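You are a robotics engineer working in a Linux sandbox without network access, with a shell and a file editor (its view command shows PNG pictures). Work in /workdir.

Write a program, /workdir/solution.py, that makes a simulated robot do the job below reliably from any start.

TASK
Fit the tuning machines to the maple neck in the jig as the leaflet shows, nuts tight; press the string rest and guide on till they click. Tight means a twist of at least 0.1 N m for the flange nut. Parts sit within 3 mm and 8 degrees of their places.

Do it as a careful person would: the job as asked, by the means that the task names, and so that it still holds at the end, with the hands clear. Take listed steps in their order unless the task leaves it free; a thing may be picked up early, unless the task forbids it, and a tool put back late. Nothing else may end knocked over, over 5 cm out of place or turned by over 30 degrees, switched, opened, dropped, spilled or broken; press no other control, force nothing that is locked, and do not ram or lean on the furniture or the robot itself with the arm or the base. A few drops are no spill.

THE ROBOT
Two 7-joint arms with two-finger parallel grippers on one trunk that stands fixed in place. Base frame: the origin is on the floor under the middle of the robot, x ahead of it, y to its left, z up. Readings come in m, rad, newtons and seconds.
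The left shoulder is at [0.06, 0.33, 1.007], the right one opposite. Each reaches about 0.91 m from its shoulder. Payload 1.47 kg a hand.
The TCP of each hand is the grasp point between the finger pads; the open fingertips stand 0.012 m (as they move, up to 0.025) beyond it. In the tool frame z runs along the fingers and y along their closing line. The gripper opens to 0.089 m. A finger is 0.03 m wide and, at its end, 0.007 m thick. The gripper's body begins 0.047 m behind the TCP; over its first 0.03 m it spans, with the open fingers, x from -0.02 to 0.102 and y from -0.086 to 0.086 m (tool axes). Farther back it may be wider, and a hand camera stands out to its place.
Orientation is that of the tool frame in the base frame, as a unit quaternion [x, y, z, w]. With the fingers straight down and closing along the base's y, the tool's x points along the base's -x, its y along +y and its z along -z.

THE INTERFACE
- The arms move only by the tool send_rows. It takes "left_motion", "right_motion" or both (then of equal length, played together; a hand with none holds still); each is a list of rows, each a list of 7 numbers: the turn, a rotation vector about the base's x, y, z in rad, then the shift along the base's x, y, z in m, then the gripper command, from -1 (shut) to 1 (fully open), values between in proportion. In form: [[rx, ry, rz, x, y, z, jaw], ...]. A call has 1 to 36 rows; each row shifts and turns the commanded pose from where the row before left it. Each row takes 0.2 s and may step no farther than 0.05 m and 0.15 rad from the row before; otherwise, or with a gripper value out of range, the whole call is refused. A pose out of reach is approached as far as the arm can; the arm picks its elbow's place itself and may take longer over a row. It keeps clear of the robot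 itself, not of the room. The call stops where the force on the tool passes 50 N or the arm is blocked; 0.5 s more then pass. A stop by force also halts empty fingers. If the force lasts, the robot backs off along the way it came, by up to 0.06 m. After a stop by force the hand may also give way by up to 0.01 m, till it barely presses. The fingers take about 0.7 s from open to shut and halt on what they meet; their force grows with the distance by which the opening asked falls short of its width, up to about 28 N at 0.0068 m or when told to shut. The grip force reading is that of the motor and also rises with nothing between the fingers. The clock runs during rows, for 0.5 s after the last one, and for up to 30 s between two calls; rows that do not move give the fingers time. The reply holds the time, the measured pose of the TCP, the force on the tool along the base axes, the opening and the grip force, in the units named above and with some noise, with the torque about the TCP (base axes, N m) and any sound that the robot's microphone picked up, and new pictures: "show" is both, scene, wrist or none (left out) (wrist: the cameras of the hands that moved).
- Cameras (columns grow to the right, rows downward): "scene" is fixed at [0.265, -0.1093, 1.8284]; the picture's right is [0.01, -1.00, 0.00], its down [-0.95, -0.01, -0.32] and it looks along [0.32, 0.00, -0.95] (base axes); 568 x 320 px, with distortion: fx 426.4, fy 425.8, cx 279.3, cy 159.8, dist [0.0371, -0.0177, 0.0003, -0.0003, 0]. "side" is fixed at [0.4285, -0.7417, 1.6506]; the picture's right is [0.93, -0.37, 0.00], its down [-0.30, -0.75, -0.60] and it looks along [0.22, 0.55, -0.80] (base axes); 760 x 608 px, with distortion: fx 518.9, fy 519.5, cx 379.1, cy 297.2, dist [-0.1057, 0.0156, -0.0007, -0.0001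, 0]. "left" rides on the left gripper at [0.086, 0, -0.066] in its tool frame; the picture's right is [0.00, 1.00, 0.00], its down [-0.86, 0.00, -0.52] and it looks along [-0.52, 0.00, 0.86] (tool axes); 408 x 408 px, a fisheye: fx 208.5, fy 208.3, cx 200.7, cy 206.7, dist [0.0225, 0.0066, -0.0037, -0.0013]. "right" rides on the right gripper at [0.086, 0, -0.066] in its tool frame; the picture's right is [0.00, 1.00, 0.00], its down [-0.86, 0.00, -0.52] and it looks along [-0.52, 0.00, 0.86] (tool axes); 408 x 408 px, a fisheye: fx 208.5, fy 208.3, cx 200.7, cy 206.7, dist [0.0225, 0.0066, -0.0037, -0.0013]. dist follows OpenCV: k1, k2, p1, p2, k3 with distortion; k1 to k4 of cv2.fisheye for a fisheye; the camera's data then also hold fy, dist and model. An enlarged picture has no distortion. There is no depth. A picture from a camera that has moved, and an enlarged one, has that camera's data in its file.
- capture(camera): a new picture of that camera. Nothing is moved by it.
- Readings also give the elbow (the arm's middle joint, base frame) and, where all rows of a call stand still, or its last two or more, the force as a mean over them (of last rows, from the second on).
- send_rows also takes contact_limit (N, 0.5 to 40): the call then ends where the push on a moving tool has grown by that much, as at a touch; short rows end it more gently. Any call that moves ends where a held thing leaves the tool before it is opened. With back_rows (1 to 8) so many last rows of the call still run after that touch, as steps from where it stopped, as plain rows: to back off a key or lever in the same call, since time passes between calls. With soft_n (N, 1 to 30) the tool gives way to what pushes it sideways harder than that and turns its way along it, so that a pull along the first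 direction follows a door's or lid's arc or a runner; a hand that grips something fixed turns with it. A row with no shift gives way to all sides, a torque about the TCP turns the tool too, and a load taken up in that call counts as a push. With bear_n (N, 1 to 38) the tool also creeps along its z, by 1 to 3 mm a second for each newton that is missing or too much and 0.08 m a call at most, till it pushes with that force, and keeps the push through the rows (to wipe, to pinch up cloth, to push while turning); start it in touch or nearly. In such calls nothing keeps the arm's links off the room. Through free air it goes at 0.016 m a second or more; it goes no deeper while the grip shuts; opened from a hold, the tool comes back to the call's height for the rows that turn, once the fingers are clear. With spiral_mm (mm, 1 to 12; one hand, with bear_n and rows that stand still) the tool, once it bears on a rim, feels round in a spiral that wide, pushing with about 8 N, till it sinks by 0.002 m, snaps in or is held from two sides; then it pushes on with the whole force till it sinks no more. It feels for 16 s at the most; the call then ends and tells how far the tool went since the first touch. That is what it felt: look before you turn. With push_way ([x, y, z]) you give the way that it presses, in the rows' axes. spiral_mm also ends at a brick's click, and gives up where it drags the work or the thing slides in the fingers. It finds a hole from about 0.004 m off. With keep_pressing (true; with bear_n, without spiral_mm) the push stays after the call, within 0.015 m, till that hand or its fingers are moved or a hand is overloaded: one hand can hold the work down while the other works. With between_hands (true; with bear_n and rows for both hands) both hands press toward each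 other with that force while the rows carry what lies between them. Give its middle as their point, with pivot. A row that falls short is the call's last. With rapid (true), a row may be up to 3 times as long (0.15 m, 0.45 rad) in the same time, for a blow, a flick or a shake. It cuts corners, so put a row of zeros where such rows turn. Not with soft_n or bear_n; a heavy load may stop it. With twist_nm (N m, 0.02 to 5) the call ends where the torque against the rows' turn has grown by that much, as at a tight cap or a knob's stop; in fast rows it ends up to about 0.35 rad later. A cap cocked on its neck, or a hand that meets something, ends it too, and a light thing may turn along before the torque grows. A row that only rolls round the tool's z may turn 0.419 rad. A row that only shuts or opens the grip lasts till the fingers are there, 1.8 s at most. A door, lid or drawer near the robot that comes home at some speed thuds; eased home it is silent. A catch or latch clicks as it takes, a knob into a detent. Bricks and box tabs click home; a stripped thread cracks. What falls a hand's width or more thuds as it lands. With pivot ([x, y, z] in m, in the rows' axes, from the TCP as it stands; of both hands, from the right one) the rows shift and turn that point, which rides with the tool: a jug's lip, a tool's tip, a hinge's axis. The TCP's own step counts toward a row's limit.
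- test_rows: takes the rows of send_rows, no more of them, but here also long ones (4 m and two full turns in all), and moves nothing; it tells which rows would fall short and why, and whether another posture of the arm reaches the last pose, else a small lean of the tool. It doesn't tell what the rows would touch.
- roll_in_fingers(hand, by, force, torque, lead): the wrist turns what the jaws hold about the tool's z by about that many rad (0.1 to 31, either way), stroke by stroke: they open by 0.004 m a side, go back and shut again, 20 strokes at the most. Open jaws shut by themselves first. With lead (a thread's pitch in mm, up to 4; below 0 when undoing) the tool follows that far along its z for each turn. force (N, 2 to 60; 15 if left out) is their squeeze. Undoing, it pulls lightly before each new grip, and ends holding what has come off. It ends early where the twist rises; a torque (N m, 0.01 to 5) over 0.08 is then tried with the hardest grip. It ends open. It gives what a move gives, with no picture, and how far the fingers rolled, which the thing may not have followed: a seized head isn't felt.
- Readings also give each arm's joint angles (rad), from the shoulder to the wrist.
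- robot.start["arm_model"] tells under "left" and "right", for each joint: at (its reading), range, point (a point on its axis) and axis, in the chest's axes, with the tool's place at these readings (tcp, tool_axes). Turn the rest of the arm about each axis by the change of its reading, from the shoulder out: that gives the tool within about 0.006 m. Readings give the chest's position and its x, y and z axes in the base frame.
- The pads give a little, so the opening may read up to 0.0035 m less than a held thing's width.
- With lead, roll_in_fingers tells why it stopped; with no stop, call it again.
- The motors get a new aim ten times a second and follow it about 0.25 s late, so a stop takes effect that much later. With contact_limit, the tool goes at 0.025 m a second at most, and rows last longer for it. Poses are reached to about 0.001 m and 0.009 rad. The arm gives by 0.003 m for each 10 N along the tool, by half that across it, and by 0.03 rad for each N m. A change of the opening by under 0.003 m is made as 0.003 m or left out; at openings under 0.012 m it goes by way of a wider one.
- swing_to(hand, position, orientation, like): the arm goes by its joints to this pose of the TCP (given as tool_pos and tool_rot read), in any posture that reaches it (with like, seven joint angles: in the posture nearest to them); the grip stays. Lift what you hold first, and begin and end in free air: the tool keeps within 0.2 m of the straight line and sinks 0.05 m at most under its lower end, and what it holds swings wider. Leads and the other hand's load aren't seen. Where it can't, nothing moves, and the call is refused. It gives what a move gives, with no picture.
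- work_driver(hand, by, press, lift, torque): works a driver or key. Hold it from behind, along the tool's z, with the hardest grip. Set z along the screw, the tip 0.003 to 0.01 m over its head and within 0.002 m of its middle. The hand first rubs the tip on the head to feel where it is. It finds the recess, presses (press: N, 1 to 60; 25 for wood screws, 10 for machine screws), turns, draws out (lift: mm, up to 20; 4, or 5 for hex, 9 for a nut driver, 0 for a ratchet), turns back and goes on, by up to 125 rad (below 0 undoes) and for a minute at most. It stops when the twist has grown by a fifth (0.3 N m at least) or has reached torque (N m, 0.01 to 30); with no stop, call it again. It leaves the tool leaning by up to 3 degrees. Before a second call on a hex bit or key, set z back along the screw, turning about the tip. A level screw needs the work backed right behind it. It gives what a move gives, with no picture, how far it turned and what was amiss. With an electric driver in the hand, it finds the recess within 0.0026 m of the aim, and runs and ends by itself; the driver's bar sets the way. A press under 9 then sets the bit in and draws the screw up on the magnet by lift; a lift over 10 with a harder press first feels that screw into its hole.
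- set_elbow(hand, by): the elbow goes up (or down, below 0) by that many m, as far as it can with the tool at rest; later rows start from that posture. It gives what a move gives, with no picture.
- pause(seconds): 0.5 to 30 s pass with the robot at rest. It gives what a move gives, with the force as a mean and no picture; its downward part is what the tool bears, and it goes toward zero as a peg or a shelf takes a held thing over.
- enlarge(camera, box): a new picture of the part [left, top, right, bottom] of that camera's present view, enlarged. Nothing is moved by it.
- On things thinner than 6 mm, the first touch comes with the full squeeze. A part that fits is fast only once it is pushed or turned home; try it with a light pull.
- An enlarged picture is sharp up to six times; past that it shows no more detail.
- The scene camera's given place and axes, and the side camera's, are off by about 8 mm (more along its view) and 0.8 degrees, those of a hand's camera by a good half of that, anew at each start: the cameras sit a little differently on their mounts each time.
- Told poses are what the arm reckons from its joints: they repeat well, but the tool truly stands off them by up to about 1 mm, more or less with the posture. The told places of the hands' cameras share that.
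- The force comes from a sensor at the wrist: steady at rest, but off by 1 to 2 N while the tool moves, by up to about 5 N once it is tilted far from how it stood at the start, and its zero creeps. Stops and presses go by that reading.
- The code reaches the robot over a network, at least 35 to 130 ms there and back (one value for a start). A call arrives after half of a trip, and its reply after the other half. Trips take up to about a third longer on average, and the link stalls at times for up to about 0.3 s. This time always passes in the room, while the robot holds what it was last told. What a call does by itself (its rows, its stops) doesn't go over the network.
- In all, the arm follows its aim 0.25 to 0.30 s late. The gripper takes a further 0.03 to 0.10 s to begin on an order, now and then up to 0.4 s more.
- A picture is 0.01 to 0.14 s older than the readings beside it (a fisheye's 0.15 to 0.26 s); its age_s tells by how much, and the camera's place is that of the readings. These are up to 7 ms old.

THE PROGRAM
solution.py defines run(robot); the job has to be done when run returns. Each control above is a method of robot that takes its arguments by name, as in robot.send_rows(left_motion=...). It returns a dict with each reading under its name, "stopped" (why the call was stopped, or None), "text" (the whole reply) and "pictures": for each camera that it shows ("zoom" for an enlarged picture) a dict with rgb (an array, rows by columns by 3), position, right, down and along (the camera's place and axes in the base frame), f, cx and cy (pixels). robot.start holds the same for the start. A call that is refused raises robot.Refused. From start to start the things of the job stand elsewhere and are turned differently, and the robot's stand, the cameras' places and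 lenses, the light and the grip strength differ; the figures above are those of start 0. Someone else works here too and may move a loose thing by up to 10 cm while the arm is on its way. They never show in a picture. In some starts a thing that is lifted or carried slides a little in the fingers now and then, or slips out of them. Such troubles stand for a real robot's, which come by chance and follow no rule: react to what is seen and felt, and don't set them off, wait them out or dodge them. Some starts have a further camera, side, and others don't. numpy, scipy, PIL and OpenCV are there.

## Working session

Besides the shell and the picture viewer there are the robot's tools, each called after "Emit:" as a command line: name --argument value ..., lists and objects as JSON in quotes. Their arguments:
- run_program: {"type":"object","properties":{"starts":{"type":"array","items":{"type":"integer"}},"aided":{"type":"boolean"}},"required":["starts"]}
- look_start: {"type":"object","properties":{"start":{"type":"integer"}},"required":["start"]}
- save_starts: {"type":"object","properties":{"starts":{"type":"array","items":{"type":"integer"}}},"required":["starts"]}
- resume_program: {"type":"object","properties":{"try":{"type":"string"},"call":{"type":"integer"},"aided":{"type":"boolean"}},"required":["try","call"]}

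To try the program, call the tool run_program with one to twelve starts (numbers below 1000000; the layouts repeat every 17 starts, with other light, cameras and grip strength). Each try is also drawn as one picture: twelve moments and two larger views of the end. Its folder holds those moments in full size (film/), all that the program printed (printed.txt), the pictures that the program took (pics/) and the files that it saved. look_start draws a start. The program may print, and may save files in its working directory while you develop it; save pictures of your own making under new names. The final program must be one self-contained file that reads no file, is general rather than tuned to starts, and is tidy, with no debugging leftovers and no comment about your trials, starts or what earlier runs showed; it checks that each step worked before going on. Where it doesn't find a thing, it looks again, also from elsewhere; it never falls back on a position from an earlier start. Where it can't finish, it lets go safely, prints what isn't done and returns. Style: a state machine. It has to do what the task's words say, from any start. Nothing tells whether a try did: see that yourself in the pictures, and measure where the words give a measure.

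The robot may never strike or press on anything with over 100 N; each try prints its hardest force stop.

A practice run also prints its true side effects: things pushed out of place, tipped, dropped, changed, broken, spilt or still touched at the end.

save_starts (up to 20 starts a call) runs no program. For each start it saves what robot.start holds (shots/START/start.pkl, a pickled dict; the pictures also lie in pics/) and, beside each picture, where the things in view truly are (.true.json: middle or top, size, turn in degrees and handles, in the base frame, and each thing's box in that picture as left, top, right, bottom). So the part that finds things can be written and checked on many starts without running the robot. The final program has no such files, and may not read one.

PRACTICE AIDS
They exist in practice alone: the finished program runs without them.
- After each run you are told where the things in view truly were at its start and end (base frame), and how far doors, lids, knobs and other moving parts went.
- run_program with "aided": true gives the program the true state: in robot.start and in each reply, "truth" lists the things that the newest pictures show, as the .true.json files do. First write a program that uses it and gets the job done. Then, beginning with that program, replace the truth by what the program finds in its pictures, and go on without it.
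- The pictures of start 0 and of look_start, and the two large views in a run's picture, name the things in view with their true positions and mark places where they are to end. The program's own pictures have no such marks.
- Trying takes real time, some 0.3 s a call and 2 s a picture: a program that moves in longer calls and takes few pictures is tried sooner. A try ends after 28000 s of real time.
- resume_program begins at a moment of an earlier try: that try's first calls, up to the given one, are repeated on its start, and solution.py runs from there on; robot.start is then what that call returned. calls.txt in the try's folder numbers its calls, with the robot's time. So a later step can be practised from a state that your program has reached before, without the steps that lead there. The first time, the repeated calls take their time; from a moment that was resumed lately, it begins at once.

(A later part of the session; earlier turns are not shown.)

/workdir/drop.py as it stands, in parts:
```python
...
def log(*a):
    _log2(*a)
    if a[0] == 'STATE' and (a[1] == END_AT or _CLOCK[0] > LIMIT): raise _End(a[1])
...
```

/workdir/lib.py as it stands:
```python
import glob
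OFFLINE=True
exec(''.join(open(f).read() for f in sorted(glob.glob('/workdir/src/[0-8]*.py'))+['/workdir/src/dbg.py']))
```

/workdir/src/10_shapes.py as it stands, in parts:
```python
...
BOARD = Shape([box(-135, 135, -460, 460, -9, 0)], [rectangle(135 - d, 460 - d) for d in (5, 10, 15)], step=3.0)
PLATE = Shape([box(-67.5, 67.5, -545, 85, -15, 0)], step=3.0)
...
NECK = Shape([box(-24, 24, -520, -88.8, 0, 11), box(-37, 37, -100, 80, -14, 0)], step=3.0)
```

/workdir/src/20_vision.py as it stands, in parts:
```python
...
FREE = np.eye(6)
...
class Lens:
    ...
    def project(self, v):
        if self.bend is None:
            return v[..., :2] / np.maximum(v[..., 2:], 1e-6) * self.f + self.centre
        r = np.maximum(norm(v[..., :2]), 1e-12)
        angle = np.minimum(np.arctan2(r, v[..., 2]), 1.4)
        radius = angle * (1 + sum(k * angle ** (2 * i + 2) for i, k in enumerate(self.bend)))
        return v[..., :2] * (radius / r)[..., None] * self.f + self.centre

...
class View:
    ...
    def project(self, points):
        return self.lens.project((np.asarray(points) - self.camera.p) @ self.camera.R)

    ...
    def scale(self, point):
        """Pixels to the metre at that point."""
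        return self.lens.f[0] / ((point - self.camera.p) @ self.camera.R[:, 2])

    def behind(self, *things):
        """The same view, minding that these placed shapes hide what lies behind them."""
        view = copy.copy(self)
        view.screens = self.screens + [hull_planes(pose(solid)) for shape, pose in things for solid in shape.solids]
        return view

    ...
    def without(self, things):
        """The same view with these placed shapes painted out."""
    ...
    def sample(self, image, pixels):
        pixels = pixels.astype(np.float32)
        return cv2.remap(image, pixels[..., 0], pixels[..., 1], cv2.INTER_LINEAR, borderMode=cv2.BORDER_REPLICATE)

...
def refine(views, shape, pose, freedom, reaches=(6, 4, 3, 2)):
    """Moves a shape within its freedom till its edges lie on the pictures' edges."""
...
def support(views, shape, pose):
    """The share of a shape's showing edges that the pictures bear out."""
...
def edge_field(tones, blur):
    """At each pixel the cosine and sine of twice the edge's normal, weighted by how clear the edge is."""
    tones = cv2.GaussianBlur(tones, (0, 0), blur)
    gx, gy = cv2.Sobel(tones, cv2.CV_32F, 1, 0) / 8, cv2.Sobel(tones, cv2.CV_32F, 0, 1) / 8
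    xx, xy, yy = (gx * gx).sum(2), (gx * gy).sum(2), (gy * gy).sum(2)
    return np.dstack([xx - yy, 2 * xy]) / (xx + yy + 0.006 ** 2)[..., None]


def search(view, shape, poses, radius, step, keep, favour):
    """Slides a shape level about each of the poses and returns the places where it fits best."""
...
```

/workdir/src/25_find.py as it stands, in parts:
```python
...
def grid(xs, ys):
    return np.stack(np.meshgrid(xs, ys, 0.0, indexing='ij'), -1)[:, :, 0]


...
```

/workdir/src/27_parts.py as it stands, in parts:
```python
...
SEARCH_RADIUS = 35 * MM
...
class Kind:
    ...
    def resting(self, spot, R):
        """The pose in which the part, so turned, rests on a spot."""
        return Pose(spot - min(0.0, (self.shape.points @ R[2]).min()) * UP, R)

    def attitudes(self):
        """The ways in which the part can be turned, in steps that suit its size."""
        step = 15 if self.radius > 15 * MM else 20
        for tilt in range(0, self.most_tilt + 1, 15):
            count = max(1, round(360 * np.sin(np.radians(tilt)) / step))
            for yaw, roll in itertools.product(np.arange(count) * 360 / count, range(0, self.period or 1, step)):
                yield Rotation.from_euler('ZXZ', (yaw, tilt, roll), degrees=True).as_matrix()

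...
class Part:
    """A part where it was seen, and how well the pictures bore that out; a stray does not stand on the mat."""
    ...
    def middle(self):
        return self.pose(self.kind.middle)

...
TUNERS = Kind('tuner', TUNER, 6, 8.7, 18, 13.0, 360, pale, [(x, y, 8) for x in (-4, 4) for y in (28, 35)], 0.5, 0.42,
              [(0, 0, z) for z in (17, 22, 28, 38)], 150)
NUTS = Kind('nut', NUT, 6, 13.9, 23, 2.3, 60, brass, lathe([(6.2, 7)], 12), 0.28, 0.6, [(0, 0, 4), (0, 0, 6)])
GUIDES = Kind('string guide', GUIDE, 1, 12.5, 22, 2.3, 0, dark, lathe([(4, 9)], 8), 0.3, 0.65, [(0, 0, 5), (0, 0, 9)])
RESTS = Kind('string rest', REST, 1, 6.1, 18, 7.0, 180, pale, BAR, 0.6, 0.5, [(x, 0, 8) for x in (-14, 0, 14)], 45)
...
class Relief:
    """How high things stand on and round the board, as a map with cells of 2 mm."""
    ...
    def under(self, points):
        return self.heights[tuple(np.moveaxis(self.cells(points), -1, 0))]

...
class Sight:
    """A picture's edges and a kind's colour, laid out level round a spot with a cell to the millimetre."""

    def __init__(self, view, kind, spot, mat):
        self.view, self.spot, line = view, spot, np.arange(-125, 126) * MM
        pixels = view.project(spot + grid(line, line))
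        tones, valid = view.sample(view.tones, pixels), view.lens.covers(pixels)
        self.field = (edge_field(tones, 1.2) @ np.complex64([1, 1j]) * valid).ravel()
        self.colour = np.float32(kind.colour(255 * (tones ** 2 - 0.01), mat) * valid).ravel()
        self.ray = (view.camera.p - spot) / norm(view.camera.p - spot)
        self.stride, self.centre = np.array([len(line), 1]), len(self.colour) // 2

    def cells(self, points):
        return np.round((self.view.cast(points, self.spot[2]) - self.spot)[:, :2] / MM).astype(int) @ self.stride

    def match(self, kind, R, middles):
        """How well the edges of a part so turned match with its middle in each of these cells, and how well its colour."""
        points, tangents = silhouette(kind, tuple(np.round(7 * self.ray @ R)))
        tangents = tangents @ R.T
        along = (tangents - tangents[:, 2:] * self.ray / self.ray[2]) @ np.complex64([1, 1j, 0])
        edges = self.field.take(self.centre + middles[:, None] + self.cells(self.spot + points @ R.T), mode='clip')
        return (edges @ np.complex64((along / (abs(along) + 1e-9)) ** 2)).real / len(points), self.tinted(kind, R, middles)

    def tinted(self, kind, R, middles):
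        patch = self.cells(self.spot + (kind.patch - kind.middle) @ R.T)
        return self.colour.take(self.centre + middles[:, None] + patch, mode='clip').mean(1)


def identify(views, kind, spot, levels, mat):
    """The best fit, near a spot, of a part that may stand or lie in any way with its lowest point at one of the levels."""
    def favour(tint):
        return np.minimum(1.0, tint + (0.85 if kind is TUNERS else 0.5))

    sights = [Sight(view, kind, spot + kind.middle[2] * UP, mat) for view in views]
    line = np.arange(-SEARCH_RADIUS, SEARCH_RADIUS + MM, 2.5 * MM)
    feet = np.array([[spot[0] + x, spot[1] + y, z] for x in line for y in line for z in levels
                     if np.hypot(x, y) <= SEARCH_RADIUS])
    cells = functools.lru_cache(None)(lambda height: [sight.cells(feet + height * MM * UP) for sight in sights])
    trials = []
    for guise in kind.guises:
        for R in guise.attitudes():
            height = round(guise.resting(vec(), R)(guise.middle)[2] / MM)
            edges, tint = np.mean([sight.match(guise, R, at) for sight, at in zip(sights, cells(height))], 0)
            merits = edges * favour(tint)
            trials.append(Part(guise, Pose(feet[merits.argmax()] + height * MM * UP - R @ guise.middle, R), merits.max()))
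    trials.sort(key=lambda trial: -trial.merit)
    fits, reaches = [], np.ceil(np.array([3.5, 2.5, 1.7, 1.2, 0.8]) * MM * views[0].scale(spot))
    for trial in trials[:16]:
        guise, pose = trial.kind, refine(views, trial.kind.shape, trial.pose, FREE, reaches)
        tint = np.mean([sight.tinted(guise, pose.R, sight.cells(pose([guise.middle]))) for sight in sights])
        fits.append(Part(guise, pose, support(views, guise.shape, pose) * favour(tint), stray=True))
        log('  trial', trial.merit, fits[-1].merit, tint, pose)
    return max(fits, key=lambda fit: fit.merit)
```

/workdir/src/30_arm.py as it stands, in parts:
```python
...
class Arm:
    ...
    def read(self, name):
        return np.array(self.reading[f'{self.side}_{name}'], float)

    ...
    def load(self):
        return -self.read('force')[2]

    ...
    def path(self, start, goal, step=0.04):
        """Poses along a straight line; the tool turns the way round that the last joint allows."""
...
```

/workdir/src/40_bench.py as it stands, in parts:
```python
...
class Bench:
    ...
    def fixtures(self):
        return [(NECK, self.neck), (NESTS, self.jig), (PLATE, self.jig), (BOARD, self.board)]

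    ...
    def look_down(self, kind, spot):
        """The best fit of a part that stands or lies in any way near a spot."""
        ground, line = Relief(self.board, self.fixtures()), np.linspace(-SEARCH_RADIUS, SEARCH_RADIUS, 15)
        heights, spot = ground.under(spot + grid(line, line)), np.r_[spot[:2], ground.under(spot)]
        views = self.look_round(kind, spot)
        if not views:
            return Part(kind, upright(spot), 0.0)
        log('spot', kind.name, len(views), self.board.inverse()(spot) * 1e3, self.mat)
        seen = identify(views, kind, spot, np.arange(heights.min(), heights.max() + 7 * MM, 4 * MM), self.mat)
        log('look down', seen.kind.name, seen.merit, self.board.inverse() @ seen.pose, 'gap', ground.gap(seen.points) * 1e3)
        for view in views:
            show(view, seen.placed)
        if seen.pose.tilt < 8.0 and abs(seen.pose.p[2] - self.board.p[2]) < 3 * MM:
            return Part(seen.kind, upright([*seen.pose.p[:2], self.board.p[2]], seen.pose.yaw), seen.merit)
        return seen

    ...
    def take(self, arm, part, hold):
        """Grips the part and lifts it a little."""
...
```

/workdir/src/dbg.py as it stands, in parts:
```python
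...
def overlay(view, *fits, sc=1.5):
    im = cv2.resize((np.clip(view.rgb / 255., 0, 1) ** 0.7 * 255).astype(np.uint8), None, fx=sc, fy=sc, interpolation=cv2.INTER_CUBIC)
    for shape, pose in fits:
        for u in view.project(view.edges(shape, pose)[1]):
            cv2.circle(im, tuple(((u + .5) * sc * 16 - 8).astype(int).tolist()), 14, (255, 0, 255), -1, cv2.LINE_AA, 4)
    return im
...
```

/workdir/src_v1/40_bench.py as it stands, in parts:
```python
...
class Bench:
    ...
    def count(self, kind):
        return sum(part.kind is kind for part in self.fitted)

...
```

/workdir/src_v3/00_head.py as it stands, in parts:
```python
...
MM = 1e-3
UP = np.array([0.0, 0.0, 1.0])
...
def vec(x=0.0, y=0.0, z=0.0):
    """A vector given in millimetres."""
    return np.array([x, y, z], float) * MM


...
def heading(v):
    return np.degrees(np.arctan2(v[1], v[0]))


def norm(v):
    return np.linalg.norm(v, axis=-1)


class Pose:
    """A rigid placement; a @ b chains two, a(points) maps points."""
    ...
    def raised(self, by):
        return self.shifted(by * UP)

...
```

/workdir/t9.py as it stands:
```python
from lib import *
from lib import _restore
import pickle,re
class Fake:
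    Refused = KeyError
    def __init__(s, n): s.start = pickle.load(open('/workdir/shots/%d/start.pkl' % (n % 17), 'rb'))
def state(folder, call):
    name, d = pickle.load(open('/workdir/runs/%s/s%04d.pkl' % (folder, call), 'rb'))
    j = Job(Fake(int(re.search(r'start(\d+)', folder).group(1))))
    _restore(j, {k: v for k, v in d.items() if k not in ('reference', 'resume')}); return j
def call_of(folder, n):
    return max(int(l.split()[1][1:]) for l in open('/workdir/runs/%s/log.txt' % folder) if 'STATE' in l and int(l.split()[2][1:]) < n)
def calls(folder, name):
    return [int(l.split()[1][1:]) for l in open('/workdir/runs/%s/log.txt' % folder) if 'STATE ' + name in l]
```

```bash
cd /workdir; python3 - <<'E'
def sub(f,a,b):
    s=open(f).read(); assert s.count(a)==1,(f,a,s.count(a)); open(f,'w').write(s.replace(a,b))
s=open('src/27_parts.py').read()
i=s.index('def identify(')
s=s[:i]+'''def identify(views, kind, spot, ground, mat):
    """The best fit, near a spot on the ground, of a part that may stand or lie in any way."""
    def favour(tint):
        return np.minimum(1.0, tint + (0.85 if kind is TUNERS else 0.5))

    def unburied(guise, pose):
        points = pose(guise.shape.points[::7])
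        return np.mean(points[:, 2] > ground.under(points) - 3 * MM)

    @functools.lru_cache(None)
    def places(height):
        middles = feet + height * MM * UP
        middles = middles[middles[:, 2] > ground.under(middles)]
        return middles, [sight.cells(middles) for sight in sights]

    sights = [Sight(view, kind, spot + kind.middle[2] * UP, mat) for view in views]
    line = np.arange(-SEARCH_RADIUS, SEARCH_RADIUS + MM, 2.5 * MM)
    around = spot + grid(line, line)[norm(grid(line, line)) <= SEARCH_RADIUS]
    levels = np.arange(ground.under(around).min(), ground.under(around).max() + 13 * MM, 4 * MM)
    feet, trials = np.array([[x, y, z] for x, y, _ in around for z in levels]), []
    for guise in kind.guises:
        for R in guise.attitudes():
            middles, cells = places(round(guise.resting(vec(), R)(guise.middle)[2] / MM))
            edges, tint = np.mean([sight.match(guise, R, at) for sight, at in zip(sights, cells)], 0)
            merits = edges * favour(tint)
            pose = Pose(middles[merits.argmax()] - R @ guise.middle, R)
            trials.append(Part(guise, pose, merits.max() * unburied(guise, pose)))
    trials.sort(key=lambda trial: -trial.merit)
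    fits, reaches = [], np.ceil(np.array([3.5, 2.5, 1.7, 1.2, 0.8]) * MM * views[0].scale(spot))
    for trial in trials[:16]:
        guise, pose = trial.kind, refine(views, trial.kind.shape, trial.pose, FREE, reaches)
        tint = np.mean([sight.tinted(guise, pose.R, sight.cells(pose([guise.middle]))) for sight in sights])
        fits.append(Part(guise, pose, support(views, guise.shape, pose) * favour(tint) * unburied(guise, pose), stray=True))
        log('  trial', trial.merit, fits[-1].merit, tint, pose)
    return max(fits, key=lambda fit: fit.merit)
'''
open('src/27_parts.py','w').write(s)
sub('src/40_bench.py','''        ground, line = Relief(self.board, self.fixtures()), np.linspace(-SEARCH_RADIUS, SEARCH_RADIUS, 15)
        heights, spot = ground.under(spot + grid(line, line)), np.r_[spot[:2], ground.under(spot)]
''','''        ground = Relief(self.board, [(NECK, self.neck), (PLATE, self.jig), (BOARD, self.board)])
        spot = np.r_[spot[:2], ground.under(spot)]
''')
sub('src/40_bench.py','identify(views, kind, spot, np.arange(heights.min(), heights.max() + 7 * MM, 4 * MM), self.mat)','identify(views, kind, spot, ground, self.mat)')
E
cat > t23.py <<'E'
# regression of look-downs against the truth:  t23.py run part/of [starts]
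from t9 import *
import lib,sys,ast,time,os
lib.log=lambda *a:None
run=int(sys.argv[1]); part,of=map(int,sys.argv[2].split('/')); k=0
for f in sorted(glob.glob('runs/%03d_start*'%run)):
    folder=os.path.basename(f); st=int(folder.split('start')[1])
    if len(sys.argv)>3 and str(st) not in sys.argv[3:]: continue
    truth={int(l.split(' ',1)[0]):ast.literal_eval(l.split(' ',1)[1]) for l in open(f+'/truth.txt')}
    L=open(f+'/log.txt').read().split('\n')
    for i,l in enumerate(L):
        m=re.search(r'c(\d+) v(\d+) spot (.*?) (\d) (\[.*?\]) (\[.*?\])',l)
        if not m: continue
        k+=1
        if k%of!=part: continue
        c,n,name,cnt=int(m.group(1)),int(m.group(2)),m.group(3),int(m.group(4))
        old=next(x for x in L[i:] if 'look down' in x).split('<')[0].split()[-1]
        j=state(folder,call_of(folder,n)); kind={'tuner':TUNERS,'nut':NUTS,'string guide':GUIDES,'string rest':RESTS}[name]
        spot=j.board(np.array(eval(m.group(5)))*MM); mat=np.array(eval(m.group(6)))
        ground = Relief(j.board, [(NECK, j.neck), (PLATE, j.jig), (BOARD, j.board)]); spot=np.r_[spot[:2],ground.under(spot)]
        alike=[p.placed for p in j.fitted if p.kind.name==name]
        views=[load(run,x,st).without(alike).behind((NECK,j.neck.raised(-2*MM)),*alike) for x in range(n-cnt+1,n+1)]
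        t=time.time(); s=identify(views,kind,spot,ground,mat)
        key={'tuner':'tun','nut':'fla','string guide':'str','string rest':'bon'}[name]
        T=[t_ for t_ in truth.get(c,[]) if t_[0][:3]==key]
        d=[(round(norm(np.array(t_[1])-s.middle)*1e3),t_[3],round(norm((np.array(t_[1])-spot)[:2])*1e3)) for t_ in T]
        near=min(d,default=(99,0,99)); ok=near[0]<6 and abs(near[1]-s.pose.tilt)<18
        print(st,n,name,'old',old,'new %.2f'%s.merit,'OK' if ok else 'xx','miss',near[0],'tilt',near[1],round(s.pose.tilt),'nearest to spot',min([x[2] for x in d],default=99),'%.0fs'%(time.time()-t),flush=True)
E
(python3 t23.py 40 0/2 > /tmp/a & python3 t23.py 40 1/2 > /tmp/b; wait); sort -n /tmp/a /tmp/b | sort -k1,1n -k2,2n
```

```text
Still running in the background as job /tmp/bash_jobs.1000/e740675e54d5 (pid 8615).
```

```bash
sleep 60; cat /tmp/a /tmp/b | sort -k1,1n -k2,2n
```

```text
102 65 tuner old 0.59 new 0.59 OK miss 2 tilt 0 1 nearest to spot 11 76s
102 81 tuner old 0.41 new 0.50 OK miss 3 tilt 24 19 nearest to spot 16 76s
102 83 tuner old 0.54 new 0.53 OK miss 2 tilt 24 26 nearest to spot 33 41s
102 107 tuner old 0.54 new 0.54 OK miss 3 tilt 0 9 nearest to spot 15 71s
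104 49 tuner old 0.60 new 0.60 OK miss 1 tilt 0 0 nearest to spot 4 56s
104 71 tuner old 0.49 new 0.49 OK miss 1 tilt 16 16 nearest to spot 13 41s
105 35 tuner old 0.50 new 0.51 OK miss 0 tilt 104 104 nearest to spot 17 39s
105 59 tuner old 0.66 new 0.65 OK miss 1 tilt 0 0 nearest to spot 5 68s
105 75 tuner old 0.66 new 0.66 OK miss 1 tilt 3 2 nearest to spot 18 54s
105 91 tuner old 0.54 new 0.55 OK miss 2 tilt 118 114 nearest to spot 27 55s
106 35 tuner old 0.54 new 0.55 OK miss 1 tilt 90 89 nearest to spot 25 55s
106 45 tuner old 0.50 new 0.51 OK miss 2 tilt 90 90 nearest to spot 24 39s
106 57 tuner old 0.51 new 0.51 OK miss 2 tilt 90 90 nearest to spot 21 43s
106 60 tuner old 0.51 new 0.51 OK miss 2 tilt 90 90 nearest to spot 2 41s
106 67 tuner old 0.55 new 0.55 OK miss 1 tilt 90 90 nearest to spot 1 33s
106 83 tuner old 0.43 new 0.43 OK miss 3 tilt 86 89 nearest to spot 9 40s
106 93 tuner old 0.55 new 0.54 OK miss 2 tilt 0 0 nearest to spot 19 45s
106 105 tuner old 0.43 new 0.55 OK miss 2 tilt 106 106 nearest to spot 36 36s
108 51 tuner old 0.38 new 0.50 OK miss 1 tilt 90 89 nearest to spot 28 38s
108 54 tuner old 0.26 new 0.28 xx miss 244 tilt 0 123 nearest to spot 249 75s
108 57 tuner old 0.27 new 0.26 xx miss 80 tilt 0 100 nearest to spot 75 60s
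108 60 tuner old 0.28 new 0.23 xx miss 191 tilt 0 124 nearest to spot 162 83s
108 63 tuner old 0.43 new 0.59 OK miss 0 tilt 0 0 nearest to spot 19 50s
```

```bash
cd /workdir; kill -- -$(cat /tmp/bash_jobs.1000/e740675e54d5/pid); export OMP_NUM_THREADS=1 OPENBLAS_NUM_THREADS=1; python3 -m cProfile -s cumtime t23.py 40 0/1 104 | head -40 | cut -c1-150
```

```text
104 49 tuner old 0.60 new 0.60 OK miss 1 tilt 0 0 nearest to spot 4 15s
104 71 tuner old 0.49 new 0.49 OK miss 1 tilt 16 16 nearest to spot 13 9s
         2986639 function calls (2955546 primitive calls) in 24.542 seconds

   Ordered by: cumulative time

   ncalls  tottime  percall  cumtime  percall filename:lineno(function)
    524/1    0.037    0.000   24.545   24.545 {built-in method builtins.exec}
        1    0.008    0.008   24.545   24.545 t23.py:1(<module>)
        2    0.562    0.281   23.672   11.836 <string>:762(identify)
    25488    8.658    0.000   18.712    0.001 <string>:749(match)
    51072    5.481    0.000    5.481    0.000 {method 'take' of 'numpy.ndarray' objects}
    25584    1.058    0.000    3.636    0.000 <string>:757(tinted)
   125847    2.220    0.000    2.220    0.000 {method 'reduce' of 'numpy.ufunc' objects}
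       32    0.050    0.002    2.030    0.063 <string>:350(refine)
    43248    0.456    0.000    2.020    0.000 _methods.py:117(_mean)
    25616    0.029    0.000    1.661    0.000 {method 'mean' of 'numpy.ndarray' objects}
    15074    0.808    0.000    1.468    0.000 <string>:108(blocked)
       72    0.003    0.000    1.298    0.018 __init__.py:1(<module>)
      576    0.022    0.000    1.217    0.002 <string>:304(edges)
     1402    0.244    0.000    1.158    0.001 <string>:153(seen_from)
    51330    0.375    0.000    0.949    0.000 <string>:746(cells)
     8528    0.077    0.000    0.843    0.000 <string>:767(unburied)
      826    0.015    0.000    0.746    0.001 <string>:726(silhouette)
      576    0.036    0.000    0.700    0.001 <string>:293(shows)
    644/2    0.003    0.000    0.684    0.342 <frozen importlib._bootstrap>:1349(_find_and_load)
    642/2    0.002    0.000    0.683    0.342 <frozen importlib._bootstrap>:1304(_find_and_load_unlocked)
    614/2    0.002    0.000    0.683    0.342 <frozen importlib._bootstrap>:911(_load_unlocked)
    502/2    0.001    0.000    0.683    0.342 <frozen importlib._bootstrap_external>:1017(exec_module)
   1512/5    0.002    0.000    0.682    0.136 <frozen importlib._bootstrap>:480(_call_with_frames_removed)
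        1    0.000    0.000    0.680    0.680 t9.py:1(<module>)
        1    0.000    0.000    0.680    0.680 lib.py:1(<module>)
     8588    0.114    0.000    0.574    0.000 <string>:613(under)
      576    0.221    0.000    0.546    0.001 <string>:312(snap)
    17632    0.095    0.000    0.483    0.000 fromnumeric.py:3735(mean)
     8498    0.363    0.000    0.441    0.000 <string>:535(attitudes)
     4480    0.040    0.000    0.422    0.000 <string>:362(misses)
    23591    0.017    0.000    0.370    0.000 {method 'min' of 'numpy.ndarray' objects}
    23608    0.016    0.000    0.361    0.000 {method 'max' of 'numpy.ndarray' objects}
    23777    0.010    0.000    0.354    0.000 _methods.py:45(_amin)
```

```bash
cd /workdir; python3 - <<'E'
def sub(f,a,b):
    s=open(f).read(); assert s.count(a)==1,(f,a,s.count(a)); open(f,'w').write(s.replace(a,b))
sub('src/27_parts.py','''        self.field = (edge_field(tones, 1.2) @ np.complex64([1, 1j]) * valid).ravel()
''','''        cosine, sine = np.moveaxis(edge_field(tones, 1.2), -1, 0) * valid
        self.edges = np.float32([cosine * np.cos(a) - sine * np.sin(a) for a in np.arange(24) * np.pi / 12]).ravel()
''')
sub('src/27_parts.py','''        along = (tangents - tangents[:, 2:] * self.ray / self.ray[2]) @ np.complex64([1, 1j, 0])
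        edges = self.field.take(self.centre + middles[:, None] + self.cells(self.spot + points @ R.T), mode='clip')
        return (edges @ np.complex64((along / (abs(along) + 1e-9)) ** 2)).real / len(points), self.tinted(kind, R, middles)
''','''        bearings = np.round(heading((tangents - tangents[:, 2:] * self.ray / self.ray[2]).T) / 7.5).astype(int) % 24
        cells = bearings * len(self.colour) + self.centre + self.cells(self.spot + points @ R.T)
        return self.edges.take(cells[:, None] + middles, mode='clip').mean(0), self.tinted(kind, R, middles)
''')
sub('src/27_parts.py',"self.colour.take(self.centre + middles[:, None] + patch, mode='clip').mean(1)","self.colour.take(self.centre + patch[:, None] + middles, mode='clip').mean(0)")
sub('src/27_parts.py','''"""A picture's edges and a kind's colour, laid out level''','''"""A picture's edges, by their bearing, and a kind's colour, laid out level''')
E
export OMP_NUM_THREADS=1 OPENBLAS_NUM_THREADS=1; (python3 t23.py 40 0/2 108 113 114 115 117 > /tmp/a & python3 t23.py 40 1/2 108 113 114 115 117 > /tmp/b; wait); cat /tmp/a /tmp/b | sort -k1,1n -k2,2n
```

```text
108 51 tuner old 0.38 new 0.50 OK miss 1 tilt 90 89 nearest to spot 28 10s
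108 54 tuner old 0.26 new 0.28 xx miss 244 tilt 0 123 nearest to spot 249 16s
108 57 tuner old 0.27 new 0.26 xx miss 80 tilt 0 100 nearest to spot 75 11s
108 60 tuner old 0.28 new 0.23 xx miss 191 tilt 0 124 nearest to spot 162 17s
108 63 tuner old 0.43 new 0.59 OK miss 0 tilt 0 0 nearest to spot 19 12s
108 75 tuner old 0.43 new 0.55 OK miss 0 tilt 0 1 nearest to spot 18 13s
108 91 tuner old 0.55 new 0.55 OK miss 1 tilt 101 101 nearest to spot 10 11s
108 101 tuner old 0.41 new 0.41 xx miss 30 tilt 90 87 nearest to spot 38 9s
108 104 tuner old 0.52 new 0.52 OK miss 1 tilt 90 91 nearest to spot 3 8s
108 120 tuner old 0.27 new 0.55 OK miss 2 tilt 90 93 nearest to spot 10 10s
108 123 tuner old 0.13 new 0.52 OK miss 2 tilt 90 91 nearest to spot 34 9s
108 126 tuner old 0.27 new 0.25 xx miss 66 tilt 90 91 nearest to spot 45 8s
108 129 tuner old 0.24 new 0.24 xx miss 98 tilt 0 109 nearest to spot 73 9s
108 132 tuner old 0.22 new 0.22 xx miss 29 tilt 90 3 nearest to spot 40 9s
108 135 tuner old 0.42 new 0.42 OK miss 1 tilt 90 92 nearest to spot 1 8s
113 35 tuner old 0.55 new 0.55 OK miss 3 tilt 16 15 nearest to spot 17 14s
113 51 tuner old 0.51 new 0.55 OK miss 3 tilt 16 16 nearest to spot 19 13s
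113 80 tuner old 0.49 new 0.50 OK miss 2 tilt 90 90 nearest to spot 8 8s
114 41 tuner old 0.64 new 0.64 OK miss 0 tilt 0 0 nearest to spot 20 11s
114 71 tuner old 0.44 new 0.45 OK miss 3 tilt 132 132 nearest to spot 9 14s
114 85 tuner old 0.22 new 0.58 OK miss 1 tilt 132 132 nearest to spot 12 13s
114 88 tuner old 0.19 new 0.19 xx miss 201 tilt 0 90 nearest to spot 180 19s
114 91 tuner old 0.21 new 0.21 xx miss 25 tilt 0 78 nearest to spot 19 11s
114 94 tuner old 0.19 new 0.43 OK miss 1 tilt 3 3 nearest to spot 25 15s
114 97 tuner old 0.37 new 0.20 xx miss 215 tilt 0 100 nearest to spot 185 17s
114 100 tuner old 0.14 new 0.59 OK miss 1 tilt 0 2 nearest to spot 19 12s
114 103 tuner old 0.28 new 0.28 xx miss 99 tilt 132 90 nearest to spot 94 13s
114 106 tuner old 0.14 new 0.65 OK miss 0 tilt 3 3 nearest to spot 14 12s
114 109 tuner old 0.64 new 0.64 OK miss 0 tilt 0 0 nearest to spot 13 14s
115 35 tuner old 0.41 new 0.41 OK miss 3 tilt 10 7 nearest to spot 28 10s
115 38 tuner old 0.53 new 0.39 xx miss 32 tilt 90 90 nearest to spot 16 10s
115 48 tuner old 0.18 new 0.29 xx miss 7 tilt 0 14 nearest to spot 42 12s
115 51 tuner old 0.22 new 0.18 xx miss 162 tilt 9 88 nearest to spot 158 16s
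115 54 tuner old 0.18 new 0.17 xx miss 182 tilt 9 108 nearest to spot 195 12s
115 57 tuner old 0.34 new 0.21 xx miss 152 tilt 0 111 nearest to spot 166 17s
115 60 tuner old 0.24 new 0.21 xx miss 157 tilt 9 119 nearest to spot 125 17s
115 63 tuner old 0.21 new 0.21 xx miss 180 tilt 9 88 nearest to spot 198 24s
115 66 tuner old 0.50 new 0.53 OK miss 1 tilt 9 9 nearest to spot 31 13s
117 35 tuner old 0.50 new 0.30 xx miss 9 tilt 0 10 nearest to spot 21 19s
117 54 tuner old 0.37 new 0.40 OK miss 1 tilt 23 17 nearest to spot 7 10s
117 57 tuner old 0.29 new 0.48 OK miss 2 tilt 29 29 nearest to spot 21 20s
117 60 tuner old 0.43 new 0.52 OK miss 1 tilt 29 29 nearest to spot 20 14s
```

```bash
cd /workdir; cat > t24.py <<'E'
# one look-down in detail: t24.py run start view
from t9 import *
import lib,sys,ast
run,st,n=map(int,sys.argv[1:4]); folder='%03d_start%d'%(run,st); f='runs/'+folder
m=re.search(r'c(\d+) v%d spot (.*?) (\d) (\[.*?\]) (\[.*?\])'%n,open(f+'/log.txt').read())
c,name,cnt=int(m.group(1)),m.group(2),int(m.group(3))
j=state(folder,call_of(folder,n)); kind={'tuner':TUNERS,'nut':NUTS,'string guide':GUIDES,'string rest':RESTS}[name]
spot=j.board(np.array(eval(m.group(4)))*MM); mat=np.array(eval(m.group(5)))
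ground = Relief(j.board, [(NECK, j.neck), (PLATE, j.jig), (BOARD, j.board)]); spot=np.r_[spot[:2],ground.under(spot)]
alike=[p.placed for p in j.fitted if p.kind.name==name]
views=[load(run,x,st).without(alike).behind((NECK,j.neck.raised(-2*MM)),*alike) for x in range(n-cnt+1,n+1)]
s=identify(views,kind,spot,ground,mat)
truth={int(l.split(' ',1)[0]):ast.literal_eval(l.split(' ',1)[1]) for l in open(f+'/truth.txt')}
print([t for t in truth[c] if norm((np.array(t[1])-spot)[:2])<0.05])
Image.fromarray(np.hstack([overlay(v,s.placed,sc=1.0) for v in views])).save('/tmp/m.jpg',quality=92)
E
export OMP_NUM_THREADS=1 OPENBLAS_NUM_THREADS=1; python3 t24.py 40 117 35
```

```text
   0 c0 v0   trial 0.38 0.20 0.17 <[748.5, 32.1, 791.5] yaw 4.0 tilt 95.6>
   0 c0 v0   trial 0.37 0.23 0.08 <[747.4, 30.9, 796.2] yaw -18.4 tilt 106.2>
   0 c0 v0   trial 0.36 0.30 0.92 <[690.6, 35.8, 787.2] yaw -76.8 tilt 9.6>
   0 c0 v0   trial 0.36 0.24 0.17 <[746.5, 29.2, 798.8] yaw -15.2 tilt 103.4>
   0 c0 v0   trial 0.36 0.19 0.17 <[747.6, 30.1, 782.2] yaw -1.3 tilt 87.9>
   0 c0 v0   trial 0.35 0.21 0.08 <[744.5, 25.4, 791.5] yaw 3.4 tilt 106.1>
   0 c0 v0   trial 0.35 0.19 0.33 <[748.6, 27.9, 784.1] yaw -0.0 tilt 90.8>
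   0 c0 v0   trial 0.35 0.23 0.17 <[740.2, 35.0, 800.5] yaw -30.4 tilt 107.5>
   0 c0 v0   trial 0.35 0.22 0.17 <[747.4, 28.9, 778.8] yaw 2.4 tilt 94.3>
   0 c0 v0   trial 0.34 0.18 0.33 <[739.9, 64.2, 776.7] yaw -167.2 tilt 87.8>
   0 c0 v0   trial 0.34 0.21 0.00 <[749.3, 44.5, 783.1] yaw -177.9 tilt 92.9>
   0 c0 v0   trial 0.34 0.15 0.17 <[731.5, 34.5, 796.7] yaw -2.6 tilt 91.9>
   0 c0 v0   trial 0.34 0.20 0.25 <[742.5, 36.9, 785.5] yaw -13.6 tilt 88.6>
   0 c0 v0   trial 0.34 0.20 0.33 <[741.6, 30.4, 789.8] yaw -2.9 tilt 107.5>
   0 c0 v0   trial 0.34 0.19 0.08 <[741.2, 34.3, 782.5] yaw -177.9 tilt 84.8>
   0 c0 v0   trial 0.34 0.17 0.33 <[733.7, 23.6, 790.7] yaw -15.4 tilt 90.7>
[('tuning', [0.702, 0.04, 0.802], -81.0, 0)]
```

View /tmp/m.jpg

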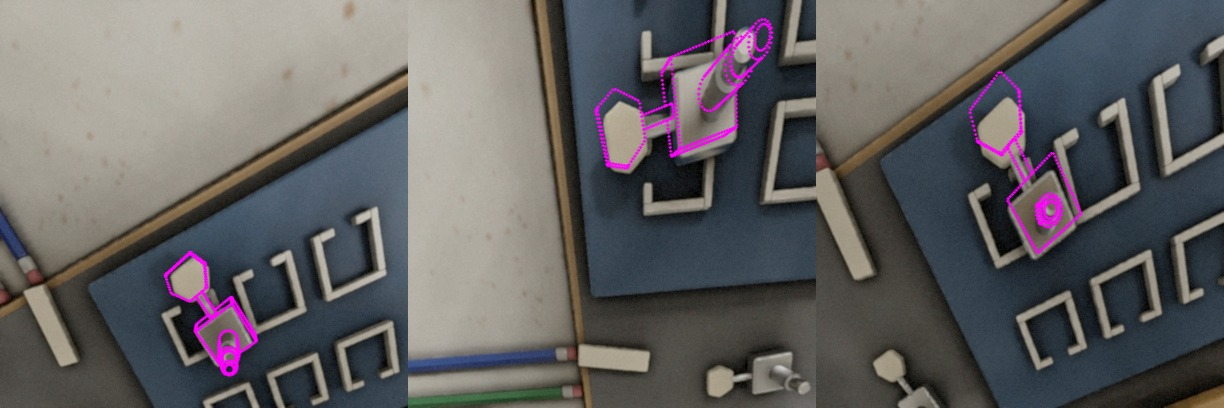

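```bash
cd /workdir; python3 - <<'E'
def sub(f,a,b):
    s=open(f).read(); assert s.count(a)==1,(f,a,s.count(a)); open(f,'w').write(s.replace(a,b))
sub('src/27_parts.py','''        cells = bearings * len(self.colour) + self.centre + self.cells(self.spot + points @ R.T)
        return self.edges.take(cells[:, None] + middles, mode='clip').mean(0), self.tinted(kind, R, middles)
''','''        cells = bearings * len(self.colour) + self.centre + self.cells(self.spot + points @ R.T)
        phases = np.exp(1j * np.pi / 12 * bearings)
        along = (phases / phases.sum()).real > 0
        sums = [self.edges.take(cells[side, None] + middles, mode='clip').sum(0) / (side.sum() + 2) for side in (along, ~along)]
        return *sums, self.tinted(kind, R, middles)
''')
sub('src/27_parts.py','''"""How well the edges of a part so turned match with its middle in each of these cells, and how well its colour."""''','''"""How well a part so turned matches with its middle in each of these cells: by edges along, across and colour."""''')
sub('src/27_parts.py','''            edges, tint = np.mean([sight.match(guise, R, at) for sight, at in zip(sights, cells)], 0)
            merits = edges * favour(tint)
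''','''            along, across, tint = np.mean([sight.match(guise, R, at) for sight, at in zip(sights, cells)], 0).clip(0)
            merits = np.sqrt(along * across) * favour(tint)
''')
s=open('src/27_parts.py').read()
i=s.index('    trials.sort(key=lambda trial: -trial.merit)')
s=s[:i]+'''    best = max((fit(trial.kind, trial.pose) for trial in sorted(trials, key=lambda trial: -trial.merit)[:16]), key=merit_of)
    return max([best] + [fit(best.kind, best.pose.raised(by * MM)) for by in (-8, -4, 0, 4)], key=merit_of)
'''
s=s.replace('''    sights = [Sight(view, kind, spot + kind.middle[2] * UP, mat) for view in views]
''','''    def fit(guise, pose):
        pose = refine(views, guise.shape, pose, FREE, np.ceil(np.array([3.5, 2.5, 1.7, 1.2, 0.8]) * MM * views[0].scale(spot)))
        tint = np.mean([sight.tinted(guise, pose.R, sight.cells(pose([guise.middle]))) for sight in sights])
        log('  trial', support(views, guise.shape, pose), tint, pose)
        return Part(guise, pose, support(views, guise.shape, pose) * favour(tint) * unburied(guise, pose), stray=True)

    sights = [Sight(view, kind, spot + kind.middle[2] * UP, mat) for view in views]
''')
s=s.replace('''BAR = [''','''def merit_of(part):
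    return part.merit


BAR = [''')
s=s.replace('max(fits, key=lambda fit: fit.merit)','max(fits, key=merit_of)').replace('sorted(trials, key=lambda trial: -trial.merit)[:16]','sorted(trials, key=merit_of)[-16:]')
open('src/27_parts.py','w').write(s)
E
export OMP_NUM_THREADS=1 OPENBLAS_NUM_THREADS=1; (python3 t23.py 40 0/2 102 108 114 115 117 > /tmp/a & python3 t23.py 40 1/2 102 108 114 115 117 > /tmp/b; wait); cat /tmp/a /tmp/b | sort -k1,1n -k2,2n | sed 's/tuner//; s/nearest to spot/ns/'
```

```text
102 65  old 0.59 new 0.59 OK miss 2 tilt 0 1 ns 11 18s
102 81  old 0.41 new 0.58 OK miss 3 tilt 24 23 ns 16 14s
102 83  old 0.54 new 0.63 OK miss 2 tilt 24 23 ns 33 6s
102 107  old 0.54 new 0.55 OK miss 3 tilt 0 7 ns 15 11s
108 51  old 0.38 new 0.51 OK miss 1 tilt 90 90 ns 28 14s
108 54  old 0.26 new 0.25 xx miss 261 tilt 0 86 ns 249 14s
108 57  old 0.27 new 0.30 xx miss 93 tilt 0 90 ns 75 16s
108 60  old 0.28 new 0.28 xx miss 193 tilt 0 125 ns 162 18s
108 63  old 0.43 new 0.60 OK miss 0 tilt 0 0 ns 19 11s
108 75  old 0.43 new 0.64 OK miss 0 tilt 0 0 ns 18 17s
108 91  old 0.55 new 0.55 OK miss 1 tilt 101 101 ns 10 17s
108 101  old 0.41 new 0.26 OK miss 5 tilt 90 106 ns 38 15s
108 104  old 0.52 new 0.52 OK miss 1 tilt 90 91 ns 3 18s
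108 120  old 0.27 new 0.55 OK miss 2 tilt 90 93 ns 10 22s
108 123  old 0.13 new 0.54 OK miss 1 tilt 90 89 ns 34 18s
108 126  old 0.27 new 0.27 xx miss 72 tilt 0 102 ns 45 19s
108 129  old 0.24 new 0.27 xx miss 78 tilt 0 103 ns 73 18s
108 132  old 0.22 new 0.40 xx miss 32 tilt 90 89 ns 40 19s
108 135  old 0.42 new 0.54 OK miss 1 tilt 90 89 ns 1 18s
114 41  old 0.64 new 0.64 OK miss 0 tilt 0 0 ns 20 23s
114 71  old 0.44 new 0.59 OK miss 1 tilt 132 132 ns 9 27s
114 85  old 0.22 new 0.59 OK miss 1 tilt 132 132 ns 12 30s
114 88  old 0.19 new 0.23 xx miss 196 tilt 0 85 ns 180 31s
114 91  old 0.21 new 0.28 xx miss 33 tilt 0 133 ns 19 20s
114 94  old 0.19 new 0.63 OK miss 0 tilt 3 2 ns 25 23s
114 97  old 0.37 new 0.24 xx miss 179 tilt 0 106 ns 185 32s
114 100  old 0.14 new 0.63 OK miss 0 tilt 0 0 ns 19 21s
114 103  old 0.28 new 0.26 xx miss 118 tilt 132 106 ns 94 23s
114 106  old 0.14 new 0.65 OK miss 0 tilt 3 3 ns 14 23s
114 109  old 0.64 new 0.64 OK miss 0 tilt 0 0 ns 13 22s
115 35  old 0.41 new 0.42 OK miss 4 tilt 10 12 ns 28 20s
115 38  old 0.53 new 0.35 xx miss 13 tilt 10 87 ns 16 23s
115 48  old 0.18 new 0.32 OK miss 5 tilt 0 16 ns 42 23s
115 51  old 0.22 new 0.17 xx miss 149 tilt 9 103 ns 158 29s
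115 54  old 0.18 new 0.14 xx miss 230 tilt 9 107 ns 195 34s
115 57  old 0.34 new 0.19 xx miss 148 tilt 9 114 ns 166 24s
115 60  old 0.24 new 0.17 xx miss 137 tilt 9 107 ns 125 18s
115 63  old 0.21 new 0.17 xx miss 210 tilt 0 115 ns 198 18s
115 66  old 0.50 new 0.60 OK miss 1 tilt 9 8 ns 31 15s
117 35  old 0.50 new 0.60 OK miss 1 tilt 0 0 ns 21 23s
117 54  old 0.37 new 0.54 OK miss 2 tilt 29 29 ns 7 14s
117 57  old 0.29 new 0.49 OK miss 2 tilt 29 29 ns 21 24s
117 60  old 0.43 new 0.52 OK miss 1 tilt 29 29 ns 20 15s
```

```bash
cd /workdir; cp -r src src_v4; sed -n '/^class Sight/,$p' src/27_parts.py; cat src/45_spanner.py; grep -n "hunt" runs/040_start115/log.txt | cut -c1-420 | head -3
```

```text
class Sight:
    """A picture's edges, by their bearing, and a kind's colour, laid out level round a spot with a cell to the millimetre."""

    def __init__(self, view, kind, spot, mat):
        self.view, self.spot, line = view, spot, np.arange(-125, 126) * MM
        pixels = view.project(spot + grid(line, line))
        tones, valid = view.sample(view.tones, pixels), view.lens.covers(pixels)
        cosine, sine = np.moveaxis(edge_field(tones, 1.2), -1, 0) * valid
        self.edges = np.float32([cosine * np.cos(a) - sine * np.sin(a) for a in np.arange(24) * np.pi / 12]).ravel()
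        self.colour = np.float32(kind.colour(255 * (tones ** 2 - 0.01), mat) * valid).ravel()
        self.ray = (view.camera.p - spot) / norm(view.camera.p - spot)
        self.stride, self.centre = np.array([len(line), 1]), len(self.colour) // 2

    def cells(self, points):
        return np.round((self.view.cast(points, self.spot[2]) - self.spot)[:, :2] / MM).astype(int) @ self.stride

    def match(self, kind, R, middles):
        """How well a part so turned matches with its middle in each of these cells: by edges along, across and colour."""
        points, tangents = silhouette(kind, tuple(np.round(7 * self.ray @ R)))
        tangents = tangents @ R.T
        bearings = np.round(heading((tangents - tangents[:, 2:] * self.ray / self.ray[2]).T) / 7.5).astype(int) % 24
        cells = bearings * len(self.colour) + self.centre + self.cells(self.spot + points @ R.T)
        phases = np.exp(1j * np.pi / 12 * bearings)
        along = (phases / phases.sum()).real > 0
        sums = [self.edges.take(cells[side, None] + middles, mode='clip').sum(0) / (side.sum() + 2) for side in (along, ~along)]
        return *sums, self.tinted(kind, R, middles)

    def tinted(self, kind, R, middles):
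        patch = self.cells(self.spot + (kind.patch - kind.middle) @ R.T)
        return self.colour.take(self.centre + patch[:, None] + middles, mode='clip').mean(0)


def identify(views, kind, spot, ground, mat):
    """The best fit, near a spot on the ground, of a part that may stand or lie in any way."""
    def favour(tint):
        return np.minimum(1.0, tint + (0.85 if kind is TUNERS else 0.5))

    def unburied(guise, pose):
        points = pose(guise.shape.points[::7])
        return np.mean(points[:, 2] > ground.under(points) - 3 * MM)

    @functools.lru_cache(None)
    def places(height):
        middles = feet + height * MM * UP
        middles = middles[middles[:, 2] > ground.under(middles)]
        return middles, [sight.cells(middles) for sight in sights]

    def fit(guise, pose):
        pose = refine(views, guise.shape, pose, FREE, np.ceil(np.array([3.5, 2.5, 1.7, 1.2, 0.8]) * MM * views[0].scale(spot)))
        tint = np.mean([sight.tinted(guise, pose.R, sight.cells(pose([guise.middle]))) for sight in sights])
        log('  trial', support(views, guise.shape, pose), tint, pose)
        return Part(guise, pose, support(views, guise.shape, pose) * favour(tint) * unburied(guise, pose), stray=True)

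    sights = [Sight(view, kind, spot + kind.middle[2] * UP, mat) for view in views]
    line = np.arange(-SEARCH_RADIUS, SEARCH_RADIUS + MM, 2.5 * MM)
    around = spot + grid(line, line)[norm(grid(line, line)) <= SEARCH_RADIUS]
    levels = np.arange(ground.under(around).min(), ground.under(around).max() + 13 * MM, 4 * MM)
    feet, trials = np.array([[x, y, z] for x, y, _ in around for z in levels]), []
    for guise in kind.guises:
        for R in guise.attitudes():
            middles, cells = places(round(guise.resting(vec(), R)(guise.middle)[2] / MM))
            along, across, tint = np.mean([sight.match(guise, R, at) for sight, at in zip(sights, cells)], 0).clip(0)
            merits = np.sqrt(along * across) * favour(tint)
            pose = Pose(middles[merits.argmax()] - R @ guise.middle, R)
            trials.append(Part(guise, pose, merits.max() * unburied(guise, pose)))
    best = max((fit(trial.kind, trial.pose) for trial in sorted(trials, key=merit_of)[-16:]), key=merit_of)
    return max([best] + [fit(best.kind, best.pose.raised(by * MM)) for by in (-8, -4, 0, 4)], key=merit_of)
# ---------------------------------------------------------------- turning a nut

THREAD_PITCH = 1 * MM
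TIGHT = 0.1
STROKES = (0, 240), (6, 120), (10, 60), (14, 60), (18, 60), (24, 60)    # the tool's pitch and its turn, in degrees


class Spanner:
    """A hand that screws a nut down to its seat stroke by stroke, leaning where it must to reach."""

    def __init__(self, arm, nut, seat):
        self.arm, self.nut, self.seat = arm, nut, seat
        self.middle = arm.facing(nut.pose.p)
        for self.pitch, self.span in STROKES:
            self.hold = NUTS.hold(0, self.pitch).raised(0.0 if self.pitch else 0.5 * MM)
            ends = [self.at(self.middle + side * (self.span / 2 + 30)).raised(24 * MM) for side in (-1, 1)]
            if min(map(arm.slack, ends)) > 4 * MM:
                break

    @property
    def gap(self):
        return self.nut.pose.p[2] - self.seat

    @property
    def yaw(self):
        return self.middle + wrap(self.arm.aim.yaw - self.middle)

    @property
    def start(self):
        """The yaw, across two flats, at which the next stroke begins."""
        limit = self.middle + self.span / 2
        return limit + wrap(self.nut.pose.yaw + 30 - limit, 60)

    def at(self, yaw):
        return upright(self.nut.pose.p, yaw) @ self.hold

    def arc(self, end, fast):
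        """The poses that turn the tool about the nut's axis to that yaw."""
        count = int(np.ceil(np.radians(abs(end - self.yaw)) / (0.41 if fast and not self.pitch else 0.14)))
        poses = [self.at(yaw) for yaw in np.linspace(self.yaw, end, count + 1)[1:]]
        return poses if self.pitch else [Pose(self.arm.aim.p, pose.R) for pose in poses]

    def twist(self):
        """The torque about the nut's axis, as a mean at rest."""
        self.arm.call('pause', seconds=0.5)
        lever = self.arm.pose.p - self.nut.pose.p
        return (self.arm.read('wrist_torque') + np.cross(lever, self.arm.read('force')))[2]

    def engage(self):
        """Brings the open jaws down round the nut."""
        self.arm.go(self.at(self.start).raised(0.02))
        if self.arm.touch(self.at(self.start), 5.0):
            raise Trouble('the fingers do not get round the nut')
        self.arm.settle(self.at(self.start))

    def strain(self, idle):
        """Turns on by small steps till the twist has twice stood well over what is asked; tells whether it is tight."""
        twists = [0.0, 0.0]
        while len(twists) < 16 and sorted(twists)[-2] < 1.35 * TIGHT:
            self.arm.send([self.at(self.yaw - 2.0)])
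            twists.append(self.twist() - idle)
        log('strain', np.array(twists[2:]) * 100, 'idle', idle * 100, 'gap', self.gap * 1e3, 'width', self.arm.opening * 1e3)
        return sorted(twists)[-2] > 1.1 * TIGHT

    def stroke(self):
        """Goes back for a new grip, turns the nut and lets go; tells whether it has come tight."""
        arm, start = self.arm, self.start
        arm.send(self.arc(start, fast=True) + [self.at(start)])
        idle = self.twist()
        if not 13 * MM < arm.grip(0.0) < 17 * MM:
            raise Trouble('the nut is not between the fingers')
        tight = arm.send(self.arc(start - self.span, fast=self.gap > 1.5 * MM), twist_nm=0.08) and self.strain(idle)
        arm.grip(NUTS.opening)
        sunk = min(self.gap, (start - self.yaw) / 360 * THREAD_PITCH)
        self.nut.pose = upright(self.nut.pose.p - sunk * UP, self.yaw - 30)
        return tight

    def tighten(self):
        self.engage()
        for _ in range(round((self.gap / THREAD_PITCH + 2) * 360 / self.span)):
            if self.stroke():
                break
        else:
            raise Trouble('the nut does not come tight')
        if self.gap > 1.5 * MM:
            raise Trouble('the nut jams before it is down')
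        self.arm.rise(0.03)


23: 168 c88 v32 hunt [(98, [58.0, 266.0, -1.0]), (77, [-104.0, 156.0, 26.0]), (62, [34.0, 234.0, -1.0]), (59, [-149.0, 57.0, -10.0]), (49, [-149.0, -14.0, -10.0]), (46, [-150.0, 102.0, -10.0]), (102, [54.0, 262.0, -1.0]), (73, [32.0, 233.0, -1.0]), (34, [6.0, 262.0, -1.0]), (26, [70.0, 93.0, 20.0]), (5, [71.0, 35.0, 14.0]), (4, [91.0, 74.0, 20.0]), (114, [36.0, 275.0, -1.0]), (54, [-4.0, 288.0, -1.0]), (48, [33.0, 23
65: 241 c119 v45 hunt [(38, [-49.0, 110.0, 26.0]), (36, [-110.0, 142.0, 26.0]), (37, [-49.0, 70.0, 26.0]), (33, [-51.0, 149.0, 26.0]), (31, [-109.0, 102.0, 26.0]), (30, [42.0, 278.0, -1.0]), (23, [45.0, 277.0, -1.0]), (23, [82.0, 87.0, 20.0]), (8, [-6.0, 261.0, -1.0]), (8, [82.0, 129.0, 20.0]), (7, [34.0, 75.0, 14.0]), (6, [-45.0, -45.0, -1.0]), (49, [-6.0, 289.0, -1.0]), (18, [167.0, 275.0, -10.0]), (10, [-2.0, 259.
```

```bash
cd /workdir; grep -n "STATE" runs/040_start115/log.txt | head -8; cat > t25.py <<'E'
from t9 import *
j=state('040_start115',call_of('040_start115',30))
ims=[]
plan = j.board(grid(np.arange(-0.16, 0.3, 2 * MM), np.arange(-0.2, 0.56, 2 * MM)))
V=[load(40,n,115) for n in (17,30,43)]
for v in V: print(v.tool)
T=[v.sample(v.tones,v.project(plan)) for v in V]
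for t in T[1:]: print(cv2.phaseCorrelate(T[0].mean(-1),t.mean(-1)))
Image.fromarray((np.clip(np.hstack([T[0],0.5+3*(T[1]-T[0]),0.5+3*(T[2]-T[0])]),0,1)*255).astype(np.uint8)).save('/tmp/m.jpg',quality=92)
E
python3 t25.py
```

```text
1:   0 c0 v0 STATE find_work
2:  13 c7 v3 STATE calibrate_left
4:  48 c23 v9 STATE calibrate_right
6:  92 c42 v15 STATE find_jig
8: 116 c56 v19 STATE take_tuner
14: 140 c70 v24 STATE seat_tuner
18: 144 c71 v24 STATE recover
19: 147 c73 v24 STATE check_nests
<[469.5, 204.2, 988.7] yaw 163.6 tilt 179.8>
<[469.9, 203.7, 988.8] yaw 163.3 tilt 179.9>
<[469.7, 203.4, 988.8] yaw 163.4 tilt 179.9>
((-0.11740403467854321, 0.008971268399463384), 0.9137616638508108)
((-0.1406005984545402, -0.07407955848449888), 0.9060456845495436)
```

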